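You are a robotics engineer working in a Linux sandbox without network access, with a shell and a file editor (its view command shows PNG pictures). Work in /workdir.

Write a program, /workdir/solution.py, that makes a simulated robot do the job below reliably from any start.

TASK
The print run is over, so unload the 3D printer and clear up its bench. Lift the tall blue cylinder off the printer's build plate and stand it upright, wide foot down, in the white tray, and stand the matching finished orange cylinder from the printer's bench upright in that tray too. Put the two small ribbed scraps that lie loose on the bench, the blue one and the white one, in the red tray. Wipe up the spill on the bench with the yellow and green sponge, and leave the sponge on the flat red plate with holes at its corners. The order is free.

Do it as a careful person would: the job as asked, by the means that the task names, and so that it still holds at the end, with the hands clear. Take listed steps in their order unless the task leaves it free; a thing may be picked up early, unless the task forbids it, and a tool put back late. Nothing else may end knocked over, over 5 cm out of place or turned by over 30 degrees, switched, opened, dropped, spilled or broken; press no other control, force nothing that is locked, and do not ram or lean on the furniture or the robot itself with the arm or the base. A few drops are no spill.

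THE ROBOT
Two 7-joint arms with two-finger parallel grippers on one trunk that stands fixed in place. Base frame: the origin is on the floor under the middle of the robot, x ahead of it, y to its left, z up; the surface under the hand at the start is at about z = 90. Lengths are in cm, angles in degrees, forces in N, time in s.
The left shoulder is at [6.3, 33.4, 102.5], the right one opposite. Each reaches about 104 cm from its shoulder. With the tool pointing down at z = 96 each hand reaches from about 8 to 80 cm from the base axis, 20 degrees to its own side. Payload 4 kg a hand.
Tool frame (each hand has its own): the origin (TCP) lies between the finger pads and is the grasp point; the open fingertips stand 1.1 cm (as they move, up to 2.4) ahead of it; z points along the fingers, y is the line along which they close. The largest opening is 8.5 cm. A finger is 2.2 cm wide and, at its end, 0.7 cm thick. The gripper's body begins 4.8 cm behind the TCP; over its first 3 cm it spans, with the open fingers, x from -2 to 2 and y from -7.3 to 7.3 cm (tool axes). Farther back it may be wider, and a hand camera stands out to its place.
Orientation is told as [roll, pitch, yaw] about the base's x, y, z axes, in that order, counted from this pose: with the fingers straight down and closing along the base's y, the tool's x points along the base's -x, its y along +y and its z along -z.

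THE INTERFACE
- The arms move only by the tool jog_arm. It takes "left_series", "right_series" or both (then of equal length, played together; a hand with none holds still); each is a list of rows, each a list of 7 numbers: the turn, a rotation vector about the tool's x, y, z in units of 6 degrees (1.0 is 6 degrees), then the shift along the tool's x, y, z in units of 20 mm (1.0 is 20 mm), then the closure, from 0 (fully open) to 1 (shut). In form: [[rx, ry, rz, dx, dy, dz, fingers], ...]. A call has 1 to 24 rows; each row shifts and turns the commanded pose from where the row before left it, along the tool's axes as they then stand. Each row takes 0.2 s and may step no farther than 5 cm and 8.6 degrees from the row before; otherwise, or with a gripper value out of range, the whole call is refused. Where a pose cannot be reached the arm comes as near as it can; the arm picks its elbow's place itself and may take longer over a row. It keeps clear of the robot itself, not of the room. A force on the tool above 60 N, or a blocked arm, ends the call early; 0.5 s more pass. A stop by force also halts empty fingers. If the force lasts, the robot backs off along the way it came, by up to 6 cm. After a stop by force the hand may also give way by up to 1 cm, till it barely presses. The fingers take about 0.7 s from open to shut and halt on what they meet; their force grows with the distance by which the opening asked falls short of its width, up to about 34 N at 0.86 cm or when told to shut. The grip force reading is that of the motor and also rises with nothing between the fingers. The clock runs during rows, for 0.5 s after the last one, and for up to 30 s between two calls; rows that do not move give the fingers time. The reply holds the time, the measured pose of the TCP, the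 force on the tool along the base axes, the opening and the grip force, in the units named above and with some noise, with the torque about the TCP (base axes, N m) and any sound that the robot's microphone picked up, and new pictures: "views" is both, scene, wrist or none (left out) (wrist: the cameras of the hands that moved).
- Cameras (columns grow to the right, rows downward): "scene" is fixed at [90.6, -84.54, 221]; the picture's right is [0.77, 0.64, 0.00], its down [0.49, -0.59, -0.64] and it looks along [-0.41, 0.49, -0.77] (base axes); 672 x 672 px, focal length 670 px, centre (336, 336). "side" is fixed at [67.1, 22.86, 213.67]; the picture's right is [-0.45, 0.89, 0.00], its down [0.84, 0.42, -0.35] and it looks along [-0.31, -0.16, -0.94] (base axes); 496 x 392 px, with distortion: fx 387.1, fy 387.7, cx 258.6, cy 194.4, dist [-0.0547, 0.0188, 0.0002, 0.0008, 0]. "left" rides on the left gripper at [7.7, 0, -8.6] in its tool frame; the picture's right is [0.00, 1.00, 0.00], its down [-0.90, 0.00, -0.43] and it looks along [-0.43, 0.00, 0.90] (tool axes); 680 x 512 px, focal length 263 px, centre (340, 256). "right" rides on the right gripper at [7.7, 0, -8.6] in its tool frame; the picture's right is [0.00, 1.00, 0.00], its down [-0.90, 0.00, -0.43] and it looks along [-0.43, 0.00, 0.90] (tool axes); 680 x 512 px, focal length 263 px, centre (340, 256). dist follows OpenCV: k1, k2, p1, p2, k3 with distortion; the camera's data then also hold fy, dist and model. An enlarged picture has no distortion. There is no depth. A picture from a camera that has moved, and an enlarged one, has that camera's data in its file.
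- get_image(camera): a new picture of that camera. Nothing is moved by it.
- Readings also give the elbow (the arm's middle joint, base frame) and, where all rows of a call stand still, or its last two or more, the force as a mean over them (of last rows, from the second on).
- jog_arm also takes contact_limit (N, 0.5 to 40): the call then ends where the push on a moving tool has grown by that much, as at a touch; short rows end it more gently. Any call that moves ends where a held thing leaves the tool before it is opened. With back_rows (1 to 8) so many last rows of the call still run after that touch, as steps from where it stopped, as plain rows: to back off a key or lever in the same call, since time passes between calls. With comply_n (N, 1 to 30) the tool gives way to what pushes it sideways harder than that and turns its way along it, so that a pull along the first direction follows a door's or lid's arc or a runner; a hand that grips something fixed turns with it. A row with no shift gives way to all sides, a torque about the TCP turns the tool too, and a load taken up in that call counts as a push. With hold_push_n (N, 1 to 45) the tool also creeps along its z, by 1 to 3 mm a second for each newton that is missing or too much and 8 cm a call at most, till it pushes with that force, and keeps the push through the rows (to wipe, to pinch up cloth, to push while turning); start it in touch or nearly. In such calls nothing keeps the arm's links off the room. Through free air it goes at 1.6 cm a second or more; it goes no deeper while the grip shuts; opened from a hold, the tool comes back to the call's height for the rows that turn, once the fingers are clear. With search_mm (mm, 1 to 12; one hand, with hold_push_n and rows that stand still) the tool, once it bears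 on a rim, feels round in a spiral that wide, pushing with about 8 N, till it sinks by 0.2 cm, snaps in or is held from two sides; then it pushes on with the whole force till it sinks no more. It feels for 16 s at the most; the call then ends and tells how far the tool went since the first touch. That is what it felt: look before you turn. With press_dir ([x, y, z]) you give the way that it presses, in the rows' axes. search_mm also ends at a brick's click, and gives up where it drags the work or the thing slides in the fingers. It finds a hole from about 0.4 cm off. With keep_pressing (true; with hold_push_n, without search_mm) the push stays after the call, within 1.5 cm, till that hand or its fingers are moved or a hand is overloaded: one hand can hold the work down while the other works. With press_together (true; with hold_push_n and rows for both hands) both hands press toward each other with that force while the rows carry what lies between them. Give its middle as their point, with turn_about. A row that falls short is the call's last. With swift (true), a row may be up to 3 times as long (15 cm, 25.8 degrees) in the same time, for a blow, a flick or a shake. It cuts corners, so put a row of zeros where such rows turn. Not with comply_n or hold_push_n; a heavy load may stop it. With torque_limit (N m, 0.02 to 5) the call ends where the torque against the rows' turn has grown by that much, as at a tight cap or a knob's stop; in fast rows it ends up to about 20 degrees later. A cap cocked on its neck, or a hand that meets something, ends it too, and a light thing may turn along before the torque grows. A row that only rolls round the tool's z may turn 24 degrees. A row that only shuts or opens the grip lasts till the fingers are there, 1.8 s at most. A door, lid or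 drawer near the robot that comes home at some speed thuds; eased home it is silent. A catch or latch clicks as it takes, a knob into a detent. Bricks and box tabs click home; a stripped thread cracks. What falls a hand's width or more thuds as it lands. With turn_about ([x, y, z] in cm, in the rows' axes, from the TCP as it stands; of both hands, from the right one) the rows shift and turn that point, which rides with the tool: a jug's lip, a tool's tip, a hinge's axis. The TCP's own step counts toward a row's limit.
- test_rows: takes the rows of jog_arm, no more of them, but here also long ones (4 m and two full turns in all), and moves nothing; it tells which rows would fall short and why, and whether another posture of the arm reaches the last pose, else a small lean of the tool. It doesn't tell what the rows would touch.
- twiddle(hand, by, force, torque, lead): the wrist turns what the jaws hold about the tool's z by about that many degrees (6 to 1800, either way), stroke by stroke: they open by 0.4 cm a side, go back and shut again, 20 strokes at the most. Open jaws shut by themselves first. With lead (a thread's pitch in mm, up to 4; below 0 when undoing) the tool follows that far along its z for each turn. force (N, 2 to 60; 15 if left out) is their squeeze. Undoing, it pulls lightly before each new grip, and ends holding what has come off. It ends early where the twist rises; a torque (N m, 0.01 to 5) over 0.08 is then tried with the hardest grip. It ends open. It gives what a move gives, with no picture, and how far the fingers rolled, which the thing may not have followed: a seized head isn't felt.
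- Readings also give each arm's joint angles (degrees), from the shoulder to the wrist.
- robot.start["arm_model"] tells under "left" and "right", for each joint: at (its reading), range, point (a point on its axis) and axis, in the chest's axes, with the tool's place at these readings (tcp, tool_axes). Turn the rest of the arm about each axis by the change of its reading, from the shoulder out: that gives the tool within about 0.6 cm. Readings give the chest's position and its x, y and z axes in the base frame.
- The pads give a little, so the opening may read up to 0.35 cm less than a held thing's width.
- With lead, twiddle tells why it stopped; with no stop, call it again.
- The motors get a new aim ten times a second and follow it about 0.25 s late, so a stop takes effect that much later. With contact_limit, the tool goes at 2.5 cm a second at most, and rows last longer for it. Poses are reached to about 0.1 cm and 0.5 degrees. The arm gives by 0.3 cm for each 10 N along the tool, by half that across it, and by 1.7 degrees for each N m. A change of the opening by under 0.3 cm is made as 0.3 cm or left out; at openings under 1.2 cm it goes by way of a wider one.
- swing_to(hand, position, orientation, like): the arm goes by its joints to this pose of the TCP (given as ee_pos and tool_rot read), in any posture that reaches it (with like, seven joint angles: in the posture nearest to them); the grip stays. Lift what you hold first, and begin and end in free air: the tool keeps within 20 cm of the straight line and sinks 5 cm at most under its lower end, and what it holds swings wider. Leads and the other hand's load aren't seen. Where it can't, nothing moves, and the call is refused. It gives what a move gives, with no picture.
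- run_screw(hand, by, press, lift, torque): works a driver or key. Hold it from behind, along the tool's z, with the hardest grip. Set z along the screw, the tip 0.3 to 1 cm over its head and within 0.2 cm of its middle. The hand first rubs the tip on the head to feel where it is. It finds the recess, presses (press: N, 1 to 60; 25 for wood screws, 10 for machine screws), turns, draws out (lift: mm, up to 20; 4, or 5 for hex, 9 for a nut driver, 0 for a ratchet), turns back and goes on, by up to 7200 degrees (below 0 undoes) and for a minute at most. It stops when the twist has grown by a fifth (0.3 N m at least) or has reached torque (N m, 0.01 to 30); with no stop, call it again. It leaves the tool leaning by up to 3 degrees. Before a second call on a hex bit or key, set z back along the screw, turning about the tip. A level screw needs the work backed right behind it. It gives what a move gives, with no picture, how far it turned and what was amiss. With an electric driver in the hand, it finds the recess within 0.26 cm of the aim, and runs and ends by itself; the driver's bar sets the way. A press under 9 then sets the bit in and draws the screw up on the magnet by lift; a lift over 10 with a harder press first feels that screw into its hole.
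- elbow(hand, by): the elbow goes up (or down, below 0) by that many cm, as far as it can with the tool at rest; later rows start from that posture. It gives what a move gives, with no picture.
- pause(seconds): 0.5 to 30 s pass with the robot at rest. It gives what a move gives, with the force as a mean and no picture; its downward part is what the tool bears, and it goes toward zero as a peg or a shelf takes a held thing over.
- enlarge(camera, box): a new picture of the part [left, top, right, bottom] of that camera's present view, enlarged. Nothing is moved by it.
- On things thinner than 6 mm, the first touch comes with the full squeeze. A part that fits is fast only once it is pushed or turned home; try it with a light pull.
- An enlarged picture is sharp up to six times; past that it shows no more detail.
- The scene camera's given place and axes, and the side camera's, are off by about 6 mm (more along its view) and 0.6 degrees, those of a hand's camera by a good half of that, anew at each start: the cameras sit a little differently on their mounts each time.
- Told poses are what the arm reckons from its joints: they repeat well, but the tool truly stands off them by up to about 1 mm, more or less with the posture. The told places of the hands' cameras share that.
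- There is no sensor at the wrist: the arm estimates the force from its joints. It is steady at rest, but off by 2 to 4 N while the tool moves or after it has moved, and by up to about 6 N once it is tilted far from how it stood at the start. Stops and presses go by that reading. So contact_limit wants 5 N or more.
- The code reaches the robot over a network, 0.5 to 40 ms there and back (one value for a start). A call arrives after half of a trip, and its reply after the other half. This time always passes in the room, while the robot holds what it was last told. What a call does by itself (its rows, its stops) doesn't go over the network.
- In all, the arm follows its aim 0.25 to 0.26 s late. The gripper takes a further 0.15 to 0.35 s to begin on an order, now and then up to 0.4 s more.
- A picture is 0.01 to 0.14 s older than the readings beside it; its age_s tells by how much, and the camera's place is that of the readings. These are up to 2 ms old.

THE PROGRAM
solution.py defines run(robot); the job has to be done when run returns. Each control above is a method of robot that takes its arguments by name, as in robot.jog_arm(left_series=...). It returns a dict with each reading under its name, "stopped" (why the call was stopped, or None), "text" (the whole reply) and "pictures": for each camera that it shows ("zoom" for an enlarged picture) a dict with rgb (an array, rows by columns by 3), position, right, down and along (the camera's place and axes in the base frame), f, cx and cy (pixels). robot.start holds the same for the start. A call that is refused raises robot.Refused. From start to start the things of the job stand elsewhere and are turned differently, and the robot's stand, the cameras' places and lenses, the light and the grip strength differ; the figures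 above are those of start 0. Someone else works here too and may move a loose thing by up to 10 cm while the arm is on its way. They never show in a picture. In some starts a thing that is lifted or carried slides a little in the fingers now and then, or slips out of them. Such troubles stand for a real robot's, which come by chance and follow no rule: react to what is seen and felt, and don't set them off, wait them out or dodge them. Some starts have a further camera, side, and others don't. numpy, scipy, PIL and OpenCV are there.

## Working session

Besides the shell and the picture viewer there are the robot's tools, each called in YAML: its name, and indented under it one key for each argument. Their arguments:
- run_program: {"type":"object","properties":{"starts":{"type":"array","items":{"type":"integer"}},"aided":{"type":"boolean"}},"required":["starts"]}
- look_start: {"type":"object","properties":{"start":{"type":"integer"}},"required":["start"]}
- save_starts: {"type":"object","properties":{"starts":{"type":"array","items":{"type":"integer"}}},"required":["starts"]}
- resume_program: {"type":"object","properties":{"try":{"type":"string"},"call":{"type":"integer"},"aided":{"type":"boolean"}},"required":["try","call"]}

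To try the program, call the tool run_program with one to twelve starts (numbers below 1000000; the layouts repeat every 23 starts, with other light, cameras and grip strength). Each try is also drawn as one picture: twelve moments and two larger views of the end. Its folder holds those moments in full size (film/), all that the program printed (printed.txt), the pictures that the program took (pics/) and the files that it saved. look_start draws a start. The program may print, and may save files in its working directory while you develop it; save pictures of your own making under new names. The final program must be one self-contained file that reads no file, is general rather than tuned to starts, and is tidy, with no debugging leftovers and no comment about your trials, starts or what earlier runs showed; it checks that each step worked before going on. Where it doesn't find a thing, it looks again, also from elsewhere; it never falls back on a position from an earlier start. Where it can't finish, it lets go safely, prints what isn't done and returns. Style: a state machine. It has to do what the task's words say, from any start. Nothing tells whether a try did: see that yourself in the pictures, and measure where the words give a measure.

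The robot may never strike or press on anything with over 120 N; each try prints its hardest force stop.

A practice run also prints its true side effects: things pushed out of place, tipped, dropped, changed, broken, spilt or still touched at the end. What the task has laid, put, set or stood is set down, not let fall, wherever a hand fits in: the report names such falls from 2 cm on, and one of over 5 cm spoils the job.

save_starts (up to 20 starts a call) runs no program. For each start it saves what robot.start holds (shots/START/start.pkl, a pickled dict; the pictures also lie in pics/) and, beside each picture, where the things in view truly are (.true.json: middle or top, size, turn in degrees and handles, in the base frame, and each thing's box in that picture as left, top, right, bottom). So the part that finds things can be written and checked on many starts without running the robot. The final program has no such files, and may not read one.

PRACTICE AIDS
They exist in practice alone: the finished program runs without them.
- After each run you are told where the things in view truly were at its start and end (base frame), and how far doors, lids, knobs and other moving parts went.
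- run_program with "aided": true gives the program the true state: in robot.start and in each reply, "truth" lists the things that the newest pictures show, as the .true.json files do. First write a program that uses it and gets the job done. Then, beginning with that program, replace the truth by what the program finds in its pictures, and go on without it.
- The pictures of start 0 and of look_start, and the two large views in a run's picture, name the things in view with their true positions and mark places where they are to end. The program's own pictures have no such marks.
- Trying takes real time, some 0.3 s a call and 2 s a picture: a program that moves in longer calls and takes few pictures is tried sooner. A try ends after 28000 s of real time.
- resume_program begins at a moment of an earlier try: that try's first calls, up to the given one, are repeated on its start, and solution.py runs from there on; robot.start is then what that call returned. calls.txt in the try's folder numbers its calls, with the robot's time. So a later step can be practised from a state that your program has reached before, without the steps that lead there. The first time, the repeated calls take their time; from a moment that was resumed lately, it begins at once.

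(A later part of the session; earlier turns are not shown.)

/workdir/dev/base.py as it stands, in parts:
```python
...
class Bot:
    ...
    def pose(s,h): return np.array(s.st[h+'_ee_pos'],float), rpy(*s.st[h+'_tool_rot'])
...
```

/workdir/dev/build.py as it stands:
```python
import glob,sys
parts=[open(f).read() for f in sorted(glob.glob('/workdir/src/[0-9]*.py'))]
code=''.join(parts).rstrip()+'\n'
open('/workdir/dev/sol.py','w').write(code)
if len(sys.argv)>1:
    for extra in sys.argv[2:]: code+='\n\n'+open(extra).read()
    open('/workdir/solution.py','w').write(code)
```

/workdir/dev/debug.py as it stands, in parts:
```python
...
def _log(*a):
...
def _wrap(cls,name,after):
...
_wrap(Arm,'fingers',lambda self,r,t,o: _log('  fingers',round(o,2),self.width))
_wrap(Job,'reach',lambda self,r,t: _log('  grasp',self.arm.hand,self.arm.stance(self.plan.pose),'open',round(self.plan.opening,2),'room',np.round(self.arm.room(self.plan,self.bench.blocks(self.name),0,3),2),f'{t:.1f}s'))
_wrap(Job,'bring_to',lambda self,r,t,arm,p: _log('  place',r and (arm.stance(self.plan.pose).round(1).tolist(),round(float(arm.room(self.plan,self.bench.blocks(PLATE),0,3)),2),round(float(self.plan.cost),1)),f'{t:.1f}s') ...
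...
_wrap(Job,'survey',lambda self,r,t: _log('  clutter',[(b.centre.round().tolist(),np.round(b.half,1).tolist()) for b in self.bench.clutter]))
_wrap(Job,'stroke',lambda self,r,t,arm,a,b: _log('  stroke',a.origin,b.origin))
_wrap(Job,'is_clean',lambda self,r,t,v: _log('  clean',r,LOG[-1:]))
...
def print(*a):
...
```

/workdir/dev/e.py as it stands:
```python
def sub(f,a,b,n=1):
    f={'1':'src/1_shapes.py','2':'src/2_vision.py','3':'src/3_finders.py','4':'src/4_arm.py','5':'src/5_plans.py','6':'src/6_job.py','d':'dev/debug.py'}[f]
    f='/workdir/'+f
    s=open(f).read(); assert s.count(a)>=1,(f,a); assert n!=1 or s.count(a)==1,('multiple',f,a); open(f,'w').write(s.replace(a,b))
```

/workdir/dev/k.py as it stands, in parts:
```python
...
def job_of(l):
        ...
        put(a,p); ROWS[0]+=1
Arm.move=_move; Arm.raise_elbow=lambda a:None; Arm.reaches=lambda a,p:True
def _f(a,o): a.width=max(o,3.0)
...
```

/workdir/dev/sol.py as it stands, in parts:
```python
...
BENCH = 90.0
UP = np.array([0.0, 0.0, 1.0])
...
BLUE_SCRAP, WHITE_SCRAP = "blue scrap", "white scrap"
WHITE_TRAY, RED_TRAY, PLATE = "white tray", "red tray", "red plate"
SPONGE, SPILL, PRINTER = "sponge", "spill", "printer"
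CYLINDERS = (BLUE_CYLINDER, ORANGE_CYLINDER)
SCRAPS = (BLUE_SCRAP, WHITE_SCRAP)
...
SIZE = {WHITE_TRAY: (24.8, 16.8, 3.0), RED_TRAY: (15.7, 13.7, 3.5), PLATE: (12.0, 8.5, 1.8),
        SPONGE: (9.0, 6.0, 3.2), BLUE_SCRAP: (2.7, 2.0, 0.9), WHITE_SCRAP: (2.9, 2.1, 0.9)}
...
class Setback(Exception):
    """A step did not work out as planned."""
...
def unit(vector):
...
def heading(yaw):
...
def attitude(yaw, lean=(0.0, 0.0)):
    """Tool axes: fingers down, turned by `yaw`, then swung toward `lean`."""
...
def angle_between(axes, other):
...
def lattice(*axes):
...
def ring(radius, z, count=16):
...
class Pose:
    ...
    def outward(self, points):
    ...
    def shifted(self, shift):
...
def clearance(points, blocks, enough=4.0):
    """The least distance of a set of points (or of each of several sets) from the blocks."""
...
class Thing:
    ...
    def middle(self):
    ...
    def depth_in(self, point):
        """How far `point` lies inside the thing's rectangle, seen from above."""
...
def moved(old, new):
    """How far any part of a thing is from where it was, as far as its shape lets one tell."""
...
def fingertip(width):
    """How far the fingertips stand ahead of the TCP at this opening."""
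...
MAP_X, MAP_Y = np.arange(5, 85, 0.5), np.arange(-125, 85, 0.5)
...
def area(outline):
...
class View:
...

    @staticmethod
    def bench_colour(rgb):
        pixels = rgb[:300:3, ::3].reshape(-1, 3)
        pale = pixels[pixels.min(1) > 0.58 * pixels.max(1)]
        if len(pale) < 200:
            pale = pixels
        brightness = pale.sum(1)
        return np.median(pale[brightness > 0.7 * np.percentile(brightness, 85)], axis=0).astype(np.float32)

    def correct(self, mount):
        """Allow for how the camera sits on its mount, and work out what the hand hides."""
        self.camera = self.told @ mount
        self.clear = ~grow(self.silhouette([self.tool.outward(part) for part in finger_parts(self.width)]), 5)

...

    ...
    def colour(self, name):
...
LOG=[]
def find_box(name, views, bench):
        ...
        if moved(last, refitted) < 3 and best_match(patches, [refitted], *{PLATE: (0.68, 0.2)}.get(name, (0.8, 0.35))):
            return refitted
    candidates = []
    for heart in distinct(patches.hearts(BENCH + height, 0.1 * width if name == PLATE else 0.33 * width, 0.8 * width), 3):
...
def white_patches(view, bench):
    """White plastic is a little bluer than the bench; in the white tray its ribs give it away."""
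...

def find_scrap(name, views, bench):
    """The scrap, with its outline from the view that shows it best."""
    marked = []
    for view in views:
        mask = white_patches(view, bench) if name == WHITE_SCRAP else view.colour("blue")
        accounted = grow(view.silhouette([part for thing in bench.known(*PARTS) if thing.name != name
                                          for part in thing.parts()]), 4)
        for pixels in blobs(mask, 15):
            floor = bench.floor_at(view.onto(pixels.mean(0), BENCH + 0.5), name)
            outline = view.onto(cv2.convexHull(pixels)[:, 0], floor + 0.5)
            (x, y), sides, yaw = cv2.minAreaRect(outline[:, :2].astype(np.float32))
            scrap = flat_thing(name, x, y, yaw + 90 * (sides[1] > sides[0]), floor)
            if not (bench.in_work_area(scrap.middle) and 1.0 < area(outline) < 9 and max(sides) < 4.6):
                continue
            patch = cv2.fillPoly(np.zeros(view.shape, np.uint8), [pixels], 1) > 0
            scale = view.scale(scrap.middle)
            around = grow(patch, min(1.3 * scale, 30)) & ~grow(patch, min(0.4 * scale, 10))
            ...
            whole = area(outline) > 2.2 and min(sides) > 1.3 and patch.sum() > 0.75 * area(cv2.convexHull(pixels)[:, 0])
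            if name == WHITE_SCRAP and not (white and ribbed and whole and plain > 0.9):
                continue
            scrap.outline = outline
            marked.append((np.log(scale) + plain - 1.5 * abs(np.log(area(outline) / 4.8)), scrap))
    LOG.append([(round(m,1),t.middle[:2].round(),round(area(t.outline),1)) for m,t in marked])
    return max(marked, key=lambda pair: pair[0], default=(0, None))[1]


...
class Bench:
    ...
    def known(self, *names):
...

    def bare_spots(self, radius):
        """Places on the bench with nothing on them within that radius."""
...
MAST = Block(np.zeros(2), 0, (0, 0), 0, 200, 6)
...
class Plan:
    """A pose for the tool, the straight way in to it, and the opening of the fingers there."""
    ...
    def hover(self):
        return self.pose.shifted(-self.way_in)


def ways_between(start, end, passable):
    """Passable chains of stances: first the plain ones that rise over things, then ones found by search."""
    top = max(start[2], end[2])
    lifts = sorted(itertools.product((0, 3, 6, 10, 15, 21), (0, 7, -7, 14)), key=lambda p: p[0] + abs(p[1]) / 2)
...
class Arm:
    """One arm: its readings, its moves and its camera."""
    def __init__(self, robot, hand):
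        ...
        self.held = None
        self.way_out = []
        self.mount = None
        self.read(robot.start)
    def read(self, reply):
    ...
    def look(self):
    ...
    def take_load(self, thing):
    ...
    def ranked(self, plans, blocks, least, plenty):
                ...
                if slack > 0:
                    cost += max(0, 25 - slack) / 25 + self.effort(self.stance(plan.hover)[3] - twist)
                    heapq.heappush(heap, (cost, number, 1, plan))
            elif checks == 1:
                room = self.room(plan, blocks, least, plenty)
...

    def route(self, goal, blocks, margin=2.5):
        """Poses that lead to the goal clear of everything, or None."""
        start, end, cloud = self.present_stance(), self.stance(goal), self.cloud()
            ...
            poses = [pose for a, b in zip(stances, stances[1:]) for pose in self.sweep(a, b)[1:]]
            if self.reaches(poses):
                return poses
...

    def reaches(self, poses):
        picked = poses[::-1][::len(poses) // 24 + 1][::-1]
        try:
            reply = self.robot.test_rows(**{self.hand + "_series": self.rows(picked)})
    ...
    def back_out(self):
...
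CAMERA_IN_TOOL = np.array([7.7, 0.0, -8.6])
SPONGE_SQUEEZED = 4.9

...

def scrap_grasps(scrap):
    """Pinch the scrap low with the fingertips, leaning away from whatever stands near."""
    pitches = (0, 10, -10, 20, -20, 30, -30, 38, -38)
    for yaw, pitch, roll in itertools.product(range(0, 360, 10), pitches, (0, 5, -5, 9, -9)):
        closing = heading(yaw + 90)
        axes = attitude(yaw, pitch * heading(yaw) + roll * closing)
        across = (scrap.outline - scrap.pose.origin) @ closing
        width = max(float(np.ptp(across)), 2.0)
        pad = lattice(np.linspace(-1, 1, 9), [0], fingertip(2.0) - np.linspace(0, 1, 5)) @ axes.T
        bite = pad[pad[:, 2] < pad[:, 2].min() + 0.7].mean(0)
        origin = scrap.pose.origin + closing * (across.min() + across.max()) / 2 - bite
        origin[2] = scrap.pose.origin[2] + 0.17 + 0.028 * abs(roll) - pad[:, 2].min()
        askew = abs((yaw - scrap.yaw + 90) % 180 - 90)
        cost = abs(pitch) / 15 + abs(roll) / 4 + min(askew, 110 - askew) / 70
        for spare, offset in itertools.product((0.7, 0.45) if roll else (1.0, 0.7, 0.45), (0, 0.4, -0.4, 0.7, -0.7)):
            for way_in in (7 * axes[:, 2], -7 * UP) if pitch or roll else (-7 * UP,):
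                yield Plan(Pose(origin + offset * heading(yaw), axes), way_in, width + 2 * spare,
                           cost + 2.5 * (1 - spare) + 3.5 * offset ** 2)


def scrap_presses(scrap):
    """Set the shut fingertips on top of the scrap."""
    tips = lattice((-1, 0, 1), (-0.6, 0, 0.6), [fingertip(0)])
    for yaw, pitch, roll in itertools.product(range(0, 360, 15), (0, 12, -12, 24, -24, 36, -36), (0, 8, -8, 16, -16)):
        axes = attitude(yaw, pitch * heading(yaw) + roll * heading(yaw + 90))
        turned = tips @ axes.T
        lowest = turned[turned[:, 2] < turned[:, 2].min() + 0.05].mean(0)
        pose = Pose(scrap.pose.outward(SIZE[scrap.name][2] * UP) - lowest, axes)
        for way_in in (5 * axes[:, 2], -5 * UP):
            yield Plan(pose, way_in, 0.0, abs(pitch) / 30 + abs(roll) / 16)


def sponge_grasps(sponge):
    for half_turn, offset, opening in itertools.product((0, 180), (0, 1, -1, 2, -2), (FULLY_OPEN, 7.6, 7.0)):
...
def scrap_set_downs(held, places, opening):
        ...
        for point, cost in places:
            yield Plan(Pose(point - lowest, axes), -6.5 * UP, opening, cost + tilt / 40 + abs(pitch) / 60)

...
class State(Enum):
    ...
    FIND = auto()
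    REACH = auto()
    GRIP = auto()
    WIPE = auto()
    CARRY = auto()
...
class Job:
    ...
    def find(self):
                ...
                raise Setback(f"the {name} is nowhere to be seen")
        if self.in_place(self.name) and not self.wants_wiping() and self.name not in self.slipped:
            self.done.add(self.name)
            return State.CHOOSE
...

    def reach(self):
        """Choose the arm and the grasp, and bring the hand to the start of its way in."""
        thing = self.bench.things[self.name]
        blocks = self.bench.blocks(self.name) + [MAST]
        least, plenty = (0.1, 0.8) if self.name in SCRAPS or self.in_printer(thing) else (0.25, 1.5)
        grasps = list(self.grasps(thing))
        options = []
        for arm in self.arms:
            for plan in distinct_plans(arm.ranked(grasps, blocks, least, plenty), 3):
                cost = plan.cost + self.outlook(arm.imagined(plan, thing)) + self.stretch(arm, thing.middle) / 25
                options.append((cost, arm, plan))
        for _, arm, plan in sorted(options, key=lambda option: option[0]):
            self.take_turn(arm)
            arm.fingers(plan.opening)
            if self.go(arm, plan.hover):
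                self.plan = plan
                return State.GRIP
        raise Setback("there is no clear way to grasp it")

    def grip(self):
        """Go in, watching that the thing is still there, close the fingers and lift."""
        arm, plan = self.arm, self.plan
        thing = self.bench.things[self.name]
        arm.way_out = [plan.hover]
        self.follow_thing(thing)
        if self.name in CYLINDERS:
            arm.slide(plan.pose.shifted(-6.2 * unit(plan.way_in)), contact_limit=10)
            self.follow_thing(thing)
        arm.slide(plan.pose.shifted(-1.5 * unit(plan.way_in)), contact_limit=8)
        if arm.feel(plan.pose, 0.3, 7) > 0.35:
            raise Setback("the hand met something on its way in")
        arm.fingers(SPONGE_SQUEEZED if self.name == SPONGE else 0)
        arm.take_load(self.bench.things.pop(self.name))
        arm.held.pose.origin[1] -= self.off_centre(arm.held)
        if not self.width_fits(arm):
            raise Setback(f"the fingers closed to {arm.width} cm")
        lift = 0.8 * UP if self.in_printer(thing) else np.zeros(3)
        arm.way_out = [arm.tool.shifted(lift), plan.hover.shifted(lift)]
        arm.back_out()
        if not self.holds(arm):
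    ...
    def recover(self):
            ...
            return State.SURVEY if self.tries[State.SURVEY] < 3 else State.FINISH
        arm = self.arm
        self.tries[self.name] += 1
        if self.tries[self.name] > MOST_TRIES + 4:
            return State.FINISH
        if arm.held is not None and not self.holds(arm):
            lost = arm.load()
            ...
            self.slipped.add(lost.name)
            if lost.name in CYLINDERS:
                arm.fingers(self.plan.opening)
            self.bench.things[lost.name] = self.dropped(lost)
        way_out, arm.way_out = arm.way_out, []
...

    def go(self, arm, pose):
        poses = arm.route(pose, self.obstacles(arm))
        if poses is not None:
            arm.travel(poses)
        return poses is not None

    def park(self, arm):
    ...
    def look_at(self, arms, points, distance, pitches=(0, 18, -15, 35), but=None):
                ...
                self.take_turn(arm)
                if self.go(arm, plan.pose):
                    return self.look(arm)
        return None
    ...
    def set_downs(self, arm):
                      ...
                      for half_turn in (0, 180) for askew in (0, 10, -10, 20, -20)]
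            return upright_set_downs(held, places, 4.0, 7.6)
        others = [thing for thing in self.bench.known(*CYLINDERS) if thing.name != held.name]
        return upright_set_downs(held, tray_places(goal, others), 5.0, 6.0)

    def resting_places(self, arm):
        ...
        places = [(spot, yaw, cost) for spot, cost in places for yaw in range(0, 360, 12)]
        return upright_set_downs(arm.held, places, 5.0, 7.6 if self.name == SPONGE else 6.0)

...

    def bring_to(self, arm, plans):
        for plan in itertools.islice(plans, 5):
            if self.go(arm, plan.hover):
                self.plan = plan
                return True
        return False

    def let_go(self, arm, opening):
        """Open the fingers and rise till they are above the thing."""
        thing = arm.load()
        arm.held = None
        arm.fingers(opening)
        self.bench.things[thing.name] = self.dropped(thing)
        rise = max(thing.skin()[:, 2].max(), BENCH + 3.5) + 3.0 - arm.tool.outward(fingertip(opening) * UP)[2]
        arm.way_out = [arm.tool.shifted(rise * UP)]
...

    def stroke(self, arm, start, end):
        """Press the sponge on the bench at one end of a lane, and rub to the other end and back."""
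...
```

```bash
cd /workdir && sed -n '1,/== REACH sponge/p' runs/014_start10/log.txt | grep -v "^ look\|litter\|find red tray\|== CH" | cut -c1-150 | sed -n 4,70p
```

```text
  find printer [78.24  3.09  0.  ] yaw 0 | [([2.91, 2.06, 1.  , 1.  ])]
  UNTWIST right [-8, -1, 48, 72, 1, 109, 141] [ 23.13 -58.02 123.96]
  find printer [78.05  2.74  0.  ] yaw 0 | [([2.5 , 2.17, 1.  , 1.  ])]
  find sponge [22.89 36.52 90.  ] yaw 161 | [(0.94)]
  find red plate [37.46 23.77 90.  ] yaw -7 | [(0.96)]
  find white tray [ 36.69 -21.27  90.  ] yaw 2 | [(np.float32(0.08), (1.0), (1.0), ([14, 14, 14, 14]))]
  find blue cylinder [78.38  2.4  99.3 ] yaw 0 | [(0.92)]
  find orange cylinder [ 19.99 -48.    90.  ] yaw 0 | [(0.9)]
  find spill [23.47  8.02 90.  ] yaw 0 area 47.6 | []
  find blue scrap [29.18 -8.2  90.  ] yaw 90 area 4.1 | [[((2.6), ([29., -8.]), 3.9), ((2.7), ([29., -8.]), 4.1)]]
  find white scrap [ 25.24 -61.8   90.  ] yaw 162 area 4.9 | [[((2.7), ([ 25., -62.]), 5.4), ((2.7), ([ 25., -62.]), 4.9), ((2.8), ([ 25., -62.]), 4.9
  clutter [([51.0, 27.0], [0.9, 0.7]), ([50.0, -38.0], [2.2, 1.5]), ([51.0, 60.0], [3.9, 5.5])]
== FIND white scrap call 24 cpu 3
  find white scrap [ 25.29 -62.08  90.  ] yaw 171 area 4.9 | [[((3.2), ([ 25., -62.]), 4.9)]]
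== REACH white scrap call 31 cpu 4
  fingers 4.18 4.16
  grasp right [ 25.29 -62.07  92.58 227.24   0.     0.  ] open 4.18 room 3.0 1.2s
== GRIP white scrap call 34 cpu 5
  find white scrap [ 25.3  -61.99  90.  ] yaw 170 area 5.4 | [[((3.4), ([ 25., -62.]), 5.4)]]
  feel left 0.06 [ 25.32 -61.97  92.64]
  fingers 0 0.0
!! SETBACK the fingers closed to 0.0 cm
PRINT grip (white scrap): the fingers closed to 0.0 cm
== RECOVER white scrap call 38 cpu 5
== FIND white scrap call 40 cpu 5
  find white scrap [ 32.3  -62.22  90.  ] yaw 164 area 4.9 | [[((3.3), ([ 32., -62.]), 4.9)]]
  find white scrap [ 32.34 -62.2   90.  ] yaw 156 area 4.8 | [[((3.2), ([ 32., -62.]), 4.8)]]
== REACH white scrap call 50 cpu 6
  fingers 4.23 4.24
  grasp right [ 32.34 -62.19  92.58 208.6    0.     0.  ] open 4.23 room 3.0 1.1s
== GRIP white scrap call 53 cpu 7
  find white scrap [ 32.34 -62.21  90.  ] yaw 159 area 5.0 | [[((3.5), ([ 32., -62.]), 5.0)]]
  feel left 0.09 [ 32.43 -62.19  92.57]
  fingers 0 1.88
== CARRY white scrap call 60 cpu 7
  place ([40.0, 10.2, 93.2, 207.8, 0.0, 0.0], 0.78, 0.2) 0.0s
== SET_DOWN white scrap call 63 cpu 7
  feel left 0.09 [40.08 10.11 94.38]
  feel left 0.1 [39.97 10.23 93.11]
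  fingers 3.04 3.0
  find white scrap [40.08 10.23 90.38] yaw 81 area 4.8 | [[((3.3), ([40., 10.]), 4.8)]]
== FIND blue scrap call 70 cpu 8
  find blue scrap [29.43 -7.94 90.  ] yaw 85 area 4.1 | [[((3.0), ([29., -8.]), 4.1)]]
== REACH blue scrap call 76 cpu 9
  fingers 4.24 4.2
  grasp right [ 29.4   -7.95  92.58 232.46   0.     0.  ] open 4.24 room 3.0 8.2s
== GRIP blue scrap call 79 cpu 17
  find blue scrap [29.37 -7.89 90.  ] yaw 84 area 4.2 | [[((3.4), ([29., -8.]), 4.2)]]
  feel left 0.1 [29.27 -7.89 92.66]
  fingers 0 1.44
== CARRY blue scrap call 86 cpu 17
  place ([36.5, 10.8, 93.3, 304.4, 0.0, 0.0], 0.81, 1.1) 0.5s
== SET_DOWN blue scrap call 89 cpu 18
  feel left 0.04 [36.53 10.81 94.55]
  feel left 0.05 [36.51 10.79 93.3 ]
  fingers 2.64 2.64
  find blue scrap [37.5  10.77 90.38] yaw 13 area 3.8 | [[((2.9), ([37., 11.]), 3.8)]]
== FIND sponge call 99 cpu 18
  find spill [23.48  8.09 90.  ] yaw 0 area 47.0 | []
  find red plate [37.63 23.84 90.  ] yaw -7 | [(0.99)]
  find sponge [23.02 36.59 90.  ] yaw 162 | [(0.94)]
== REACH sponge call 108 cpu 19
```

```bash
cd /workdir/dev && cat > ed3.py <<'E'
from e import sub
def part(k,a,b):
    import glob
    s=open(glob.glob(f'../src/{k}_*.py')[0]).read(); i=s.index(a); return s[i:s.index(b,i+1)]
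sub('5',part('5','def scrap_grasps','def sponge_grasps'),'''def scrap_grasps(scrap):
    """Pinch the scrap low with the fingertips, leaning away from whatever stands near."""
    for yaw, pitch in itertools.product(range(0, 360, 10), (0, 10, -10, 20, -20, 30, -30)):
        closing, axes = heading(yaw + 90), attitude(yaw, pitch * heading(yaw))
        across = (scrap.outline - scrap.pose.origin) @ closing
        width = max(float(np.ptp(across)), 2.0)
        pad = lattice(np.linspace(-1, 1, 9), [0], fingertip(2.0) - np.linspace(0, 1, 5)) @ axes.T
        bite = pad[pad[:, 2] < pad[:, 2].min() + 0.7].mean(0)
        origin = scrap.pose.origin + closing * (across.min() + across.max()) / 2 - bite
        origin[2] = scrap.pose.origin[2] + 0.17 - pad[:, 2].min()
        askew = abs((yaw - scrap.yaw + 90) % 180 - 90)
        cost = abs(pitch) / 15 + min(askew, 110 - askew) / 70
        for spare, offset in itertools.product((1.0, 0.7, 0.45), (0, 0.4, -0.4)):
            for way_in in (7 * axes[:, 2], -7 * UP) if pitch else (-7 * UP,):
                yield Plan(Pose(origin + offset * heading(yaw), axes), way_in, width + 2 * spare,
                           cost + 2.5 * (1 - spare) + 1.5 * abs(offset))


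def scrap_presses(scrap, way):
    """Set the shut fingertips on top of the scrap, to draw it that way."""
    tips = lattice((-1, 0, 1), (-0.6, 0, 0.6), [fingertip(0)])
    for yaw, pitch, roll in itertools.product(range(0, 360, 15), (0, 12, -12, 24, -24), (0, 8, -8, 16, -16)):
        axes = attitude(yaw, pitch * heading(yaw) + roll * heading(yaw + 90))
        turned = tips @ axes.T
        lowest = turned[turned[:, 2] < turned[:, 2].min() + 0.05].mean(0)
        for offset, way_in in itertools.product((0, 0.35, 0.7), (5 * axes[:, 2], -5 * UP)):
            top = scrap.pose.outward(SIZE[scrap.name][2] * UP) + offset * unit(way)
            yield Plan(Pose(top - lowest, axes), way_in, 0.0, abs(pitch) / 30 + abs(roll) / 16 + 3 * offset ** 2)


''')
sub('5','yield Plan(Pose(point - lowest, axes), -6.5 * UP,','yield Plan(Pose(point - lowest, axes), -4.1 * UP,')
# failures
sub('4','''        self.way_out = []
        self.mount''','''        self.way_out, self.failures = [], []
        self.mount''')
sub('4','''                    cost += max(0, 25 - slack) / 25 + self.effort(self.stance(plan.hover)[3] - twist)
''','''                    cost += max(0, 25 - slack) / 25 + self.effort(self.stance(plan.hover)[3] - twist)
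                    cost += 3 * sum(plan.resembles(failure) for failure in self.failures)
''')
sub('4','''        return self.pose.shifted(-self.way_in)
''','''        return self.pose.shifted(-self.way_in)

    def resembles(self, other):
        near = np.linalg.norm(self.pose.origin - other.pose.origin) < 3.5
        return near and angle_between(self.pose.axes, other.pose.axes) < 25
''')
sub('4','''    def route(self, goal, blocks, margin=2.5):
        """Poses that lead to the goal clear of everything, or None."""''','''    def route(self, goal, blocks, onward=(), margin=2.5):
        """Poses that lead to the goal clear of everything, with the onward poses then in reach; or None."""''')
sub('4','''            if self.reaches(poses):''','''            if self.reaches(poses, onward):''')
sub('4','''    def reaches(self, poses):
        picked = poses[::-1][::len(poses) // 24 + 1][::-1]
''','''    def reaches(self, poses, onward):
        picked = [*poses[::-1][::len(poses) // 22 + 1][::-1], *onward]
''')
# glare
sub('3','''def find_scrap(name, views, bench):
    """The scrap, with its outline from the view that shows it best."""
    marked = []
    for view in views:
        mask = white_patches(view, bench) if name == WHITE_SCRAP else view.colour("blue")
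''','''def find_scrap(name, views, bench):
    """The scrap, with its outline from the view that shows it best. Glare can make the blue one look white."""
    marked = scrap_like(name, views, bench, pale=False) if name == BLUE_SCRAP else []
    if not marked:
        marked = [(mark, scrap) for mark, scrap in scrap_like(name, views, bench, pale=True)
                  if any(moved(blue, scrap) < 1.3 for blue in bench.known(BLUE_SCRAP)) == (name == BLUE_SCRAP)]
    LOG.append([(round(m,1),t.middle[:2].round(),round(area(t.outline),1)) for m,t in marked])
    return max(marked, key=lambda pair: pair[0], default=(0, None))[1]


def scrap_like(name, views, bench, pale):
    """All pale or all blue patches of a scrap's size, each as (mark, scrap)."""
    marked = []
    for view in views:
        mask = white_patches(view, bench) if pale else view.colour("blue")
''')
sub('3','''            if name == WHITE_SCRAP and not (white''','''            if pale and not (white''')
sub('3','''abs(np.log(area(outline) / 4.8)), scrap))
    LOG.append([(round(m,1),t.middle[:2].round(),round(area(t.outline),1)) for m,t in marked])
    return max(marked, key=lambda pair: pair[0], default=(0, None))[1]
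''','''abs(np.log(area(outline) / 4.8)), scrap))
    return marked
''')
# job
sub('6','''    REACH = auto()
''','''    REACH = auto()
    DRAW_OUT = auto()
''')
sub('6','''        if self.in_place(self.name) and not self.wants_wiping() and self.name not in self.slipped:
''','''        fell_there = self.name in self.slipped and self.tries[self.name] < 4
        if self.in_place(self.name) and not self.wants_wiping() and not fell_there:
''')
sub('6',part('6','    def reach(self):','    def grip(self):'),'''    def reach(self):
        """Choose the arm and the grasp, and bring the hand to the start of its way in."""
        thing = self.bench.things[self.name]
        blocks = self.bench.blocks(self.name) + [MAST]
        may_be_drawn = self.name in SCRAPS and thing.pose.origin[2] == BENCH and self.tries[State.DRAW_OUT] < 3
        least, plenty = (0.1, 0.8) if self.name in SCRAPS or self.in_printer(thing) else (0.25, 1.5)
        grasps = list(self.grasps(thing))
        options = []
        for arm in self.arms:
            for plan in distinct_plans(arm.ranked(grasps, blocks, least + 0.2 * may_be_drawn, plenty), 3):
                cost = plan.cost + self.outlook(arm.imagined(plan, thing)) + self.stretch(arm, thing.middle) / 25
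                options.append((cost, arm, plan))
        for _, arm, plan in sorted(options, key=lambda option: option[0]):
            self.take_turn(arm)
            arm.fingers(plan.opening)
            if self.approach(arm, plan):
                return State.GRIP
        if may_be_drawn:
            return State.DRAW_OUT
        raise Setback("there is no clear way to grasp it")

    def draw_out(self):
        """Slide a scrap that lies too tight for a grasp into the open, under the shut fingertips."""
        self.tries[State.DRAW_OUT] += 1
        scrap, blocks = self.bench.things[self.name], self.bench.blocks(self.name) + [MAST]
        ways = self.bench.ways_into_the_open(scrap)[:3]
        for way, arm in itertools.product(ways, sorted(self.arms, key=lambda arm: self.stretch(arm, scrap.middle))):
            for plan in itertools.islice(arm.ranked(scrap_presses(scrap, way), blocks, 0.15, 0.8), 8):
                stroke = Plan(plan.pose, -way, 0.0, 0.0)
                if arm.slack(stroke.hover) > 0 and arm.room(stroke, blocks, 0, 1) > 0.1:
                    self.take_turn(arm)
                    arm.fingers(0)
                    if self.approach(arm, plan):
                        self.drag(arm, plan, way)
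                        scrap.pose = scrap.pose.shifted(way)
                        return State.FIND
        raise Setback("there is no clear way to grasp it or to draw it out")

''')
sub('6','''        arm.way_out = [arm.tool.shifted(lift), plan.hover.shifted(lift)]
''','''        over_tray = self.name in SCRAPS and self.bench.things[RED_TRAY].depth_in(thing.middle) > 0
        arm.way_out = [arm.tool.shifted(lift), plan.pose.shifted(lift - (0.62 if over_tray else 1) * plan.way_in)]
''')
sub('6','''        arm = self.arm
        self.tries[self.name] += 1
        if self.tries[self.name] > MOST_TRIES + 4:''','''        arm = self.arm
        self.tries[self.name] += 1
        if self.plan is not None:
            arm.failures.append(self.plan)
        if self.tries[self.name] > MOST_TRIES + 4:''')
sub('6','''            if lost.name in CYLINDERS:
                arm.fingers(self.plan.opening)
''','''            arm.fingers(CYLINDER_LET_GO if lost.name in CYLINDERS else max(arm.width, 0.5))
''')
sub('6','''    def go(self, arm, pose):
        poses = arm.route(pose, self.obstacles(arm))
        if poses is not None:
            arm.travel(poses)
        return poses is not None
''','''    def go(self, arm, pose, onward=()):
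        poses = arm.route(pose, self.obstacles(arm), onward)
        if poses is not None:
            arm.travel(poses)
        return poses is not None

    def approach(self, arm, plan, by=None):
        """Take up the plan and go to the start of its way in, directly or by a straight last stretch."""
        self.plan = plan
        if by is None:
            return self.go(arm, plan.hover, [plan.pose])
        if not self.go(arm, by, [plan.hover, plan.pose]):
            return False
        arm.slide(plan.hover)
        return True
''')
sub('6','''                if self.go(arm, plan.pose):
                    return self.look(arm)''','''                if self.approach(arm, plan):
                    return self.look(arm)''')
sub('6',part('6','    def bring_to(','    def let_go('),'''    def bring_to(self, arm, plans):
        return any(self.approach(arm, plan, entry) for plan in itertools.islice(plans, 5)
                   for entry in (*self.low_entries(arm, plan), None))

    def low_entries(self, arm, plan):
        """Poses beside the tray from which a scrap comes in just over the rim, so that it can't fall far."""
        if self.name not in SCRAPS or np.linalg.norm(plan.hover.origin - arm.tool.origin) < 10:
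            return []
        stretches = [Plan(plan.hover, 13 * heading(yaw), arm.width, 0.0) for yaw in range(0, 360, 20)]
        for stretch in stretches:
            stretch.cost = np.linalg.norm(stretch.hover.origin - arm.tool.origin) / 5
        return [stretch.hover for stretch in itertools.islice(arm.ranked(stretches, self.obstacles(arm), 0.6, 1.0), 3)]

''')
sub('6','''    def stroke(self, arm, start, end):''','''    @staticmethod
    def drag(arm, plan, way):
        """Come down on the scrap, draw it that way under a light push, and lift off."""
        arm.way_out = [plan.hover]
        arm.slide(plan.pose.shifted(-1.0 * unit(plan.way_in)), contact_limit=8)
        if arm.feel(plan.pose.shifted(-0.5 * UP), 0.15, 5) > 1.0:
            raise Setback("the hand met something on its way in")
        arm.way_out = [plan.hover.shifted(way / 2)]
        arm.slide(arm.tool.shifted(way), 0.5, hold_push_n=5)
        arm.way_out = [arm.tool.shifted(-plan.way_in)]
        arm.back_out()

    def stroke(self, arm, start, end):''')
sub('6','tray_places(goal, others), 5.0, 6.0)','tray_places(goal, others), 5.0, CYLINDER_LET_GO)')
sub('6','return upright_set_downs(held, places, 4.0, 7.6)','return upright_set_downs(held, places, 4.0, SPONGE_LET_GO)')
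sub('6','7.6 if self.name == SPONGE else 6.0)','SPONGE_LET_GO if self.name == SPONGE else CYLINDER_LET_GO)')
sub('5','SPONGE_SQUEEZED = 4.9','SPONGE_SQUEEZED, SPONGE_LET_GO, CYLINDER_LET_GO = 4.9, 7.6, 6.0')
sub('3','''    def bare_spots(self, radius):''','''    def ways_into_the_open(self, scrap):
        """Shifts that slide the scrap over the bench, those with the most room around them first."""
        blocks, marked = self.blocks(scrap.name), []
        for way in 7 * ring(1, 0, 24):
            track = scrap.middle + np.linspace(0.2, 1, 9)[:, None] * way
            rooms = clearance(track[:, None], blocks, 7)
            on_bench = self.bare[np.abs(MAP_X - track[-1, 0]).argmin(), np.abs(MAP_Y - track[-1, 1]).argmin()]
            if rooms.min() > 1.4 and on_bench:
                marked.append((rooms.sum(), way))
        return [way for _, way in sorted(marked, key=lambda pair: -pair[0])]

    def bare_spots(self, radius):''')
sub('d','''_wrap(Job,'stroke',''','''_CL=[None]
def _clutter(self,r,t,v):
    c=[(b.centre.round().tolist(),np.round(b.half).tolist()) for b in self.clutter]
    if [x[0] for x in c]!=_CL[0]: _log('  clutter now',c)
    _CL[0]=[x[0] for x in c]
_wrap(Bench,'note_ground',_clutter)
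_wrap(Job,'stroke',''')
sub('d',"_wrap(Job,'reach',lambda self,r,t: _log(","_wrap(Job,'reach',lambda self,r,t: r is State.GRIP and _log(")
sub('d','''            return r
        return g''','''            if n=='jog_arm' and 'short' in r['text']: _log('  jog:',[x[:220] for x in r['text'].split('\\n') if 'short' in x])
            return r
        return g''')
E
python3 ed3.py && sed -i 's/Arm.reaches=lambda a,p:True/Arm.reaches=lambda a,p,o:True/' k.py && python3 - <<'E'
from k import *
import time
for l in (17,3,4,15,11,2):
    j=job_of(l); j.name=BLUE_SCRAP
    j.drag=lambda a,p,w: print('  drag',a.hand,a.stance(p.pose),p.way_in,a.room(p,j.bench.blocks(BLUE_SCRAP),0,3),round(p.cost,1),w)
    t=time.time(); s=j.reach(); print(l,s,round(time.time()-t,1),j.plan and round(j.plan.cost,1))
    if s is State.DRAW_OUT:
        j.draw_out(); t=j.bench.things[BLUE_SCRAP]; t.outline=t.pose.outward(ring(1,0.5,8)*(1.35,1.05,1)); print(j.reach(),j.plan.cost)
    a=j.arm; a.slide(j.plan.pose); a.take_load(j.bench.things.pop(BLUE_SCRAP)); a.width=1.8; a.slide(j.plan.hover)
    tr=[]; mv=Arm.move
    def m(a,poses,**k): tr.extend(p.origin for p in poses); mv(a,poses)
    Arm.move=m; print('  ',j.bring_to(a,j.ways_down(a)),max([p[2] for p in tr if j.bench.things[RED_TRAY].depth_in(p)>-1])-j.plan.pose.origin[2],len(tr)); Arm.move=mv
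E
```

```text
17 State.DRAW_OUT 2.3 None
  drag left [ 60.54   6.92  93.38 120.14  16.    -0.  ] [-0. -0. -5.] 0.21900710001591506 5.4 [-6.76 -1.81  0.  ]
State.GRIP 0.41857747079683894
   True 4.099999999999994 12
3 State.DRAW_OUT 2.4 None
  drag left [ 58.16  16.1   93.37 110.06   8.    -0.  ] [-0. -0. -5.] 0.9710340363973806 0.5 [1.81 6.76 0.  ]
State.GRIP 1.8057181365595474
   True 4.099999999999994 11
4 State.GRIP 1.7 3.6
   True 4.099999999999994 12
15 State.GRIP 1.9 4.2
   True 4.099999999999994 22
11 State.GRIP 3.0 3.6
   True 5.253330455029129 18
2 State.GRIP 2.5 3.0
   True 4.099999999999994 18
```

```bash
cd /workdir && python3 dev/build.py x dev/debug.py && wc -l solution.py src/*.py && ls
```

```text
  2051 solution.py
   296 src/1_shapes.py
   146 src/2_vision.py
   455 src/3_finders.py
   324 src/4_arm.py
   173 src/5_plans.py
   570 src/6_job.py
  4015 total
dev
pics
runs
shots
solution.py
src
start0
```

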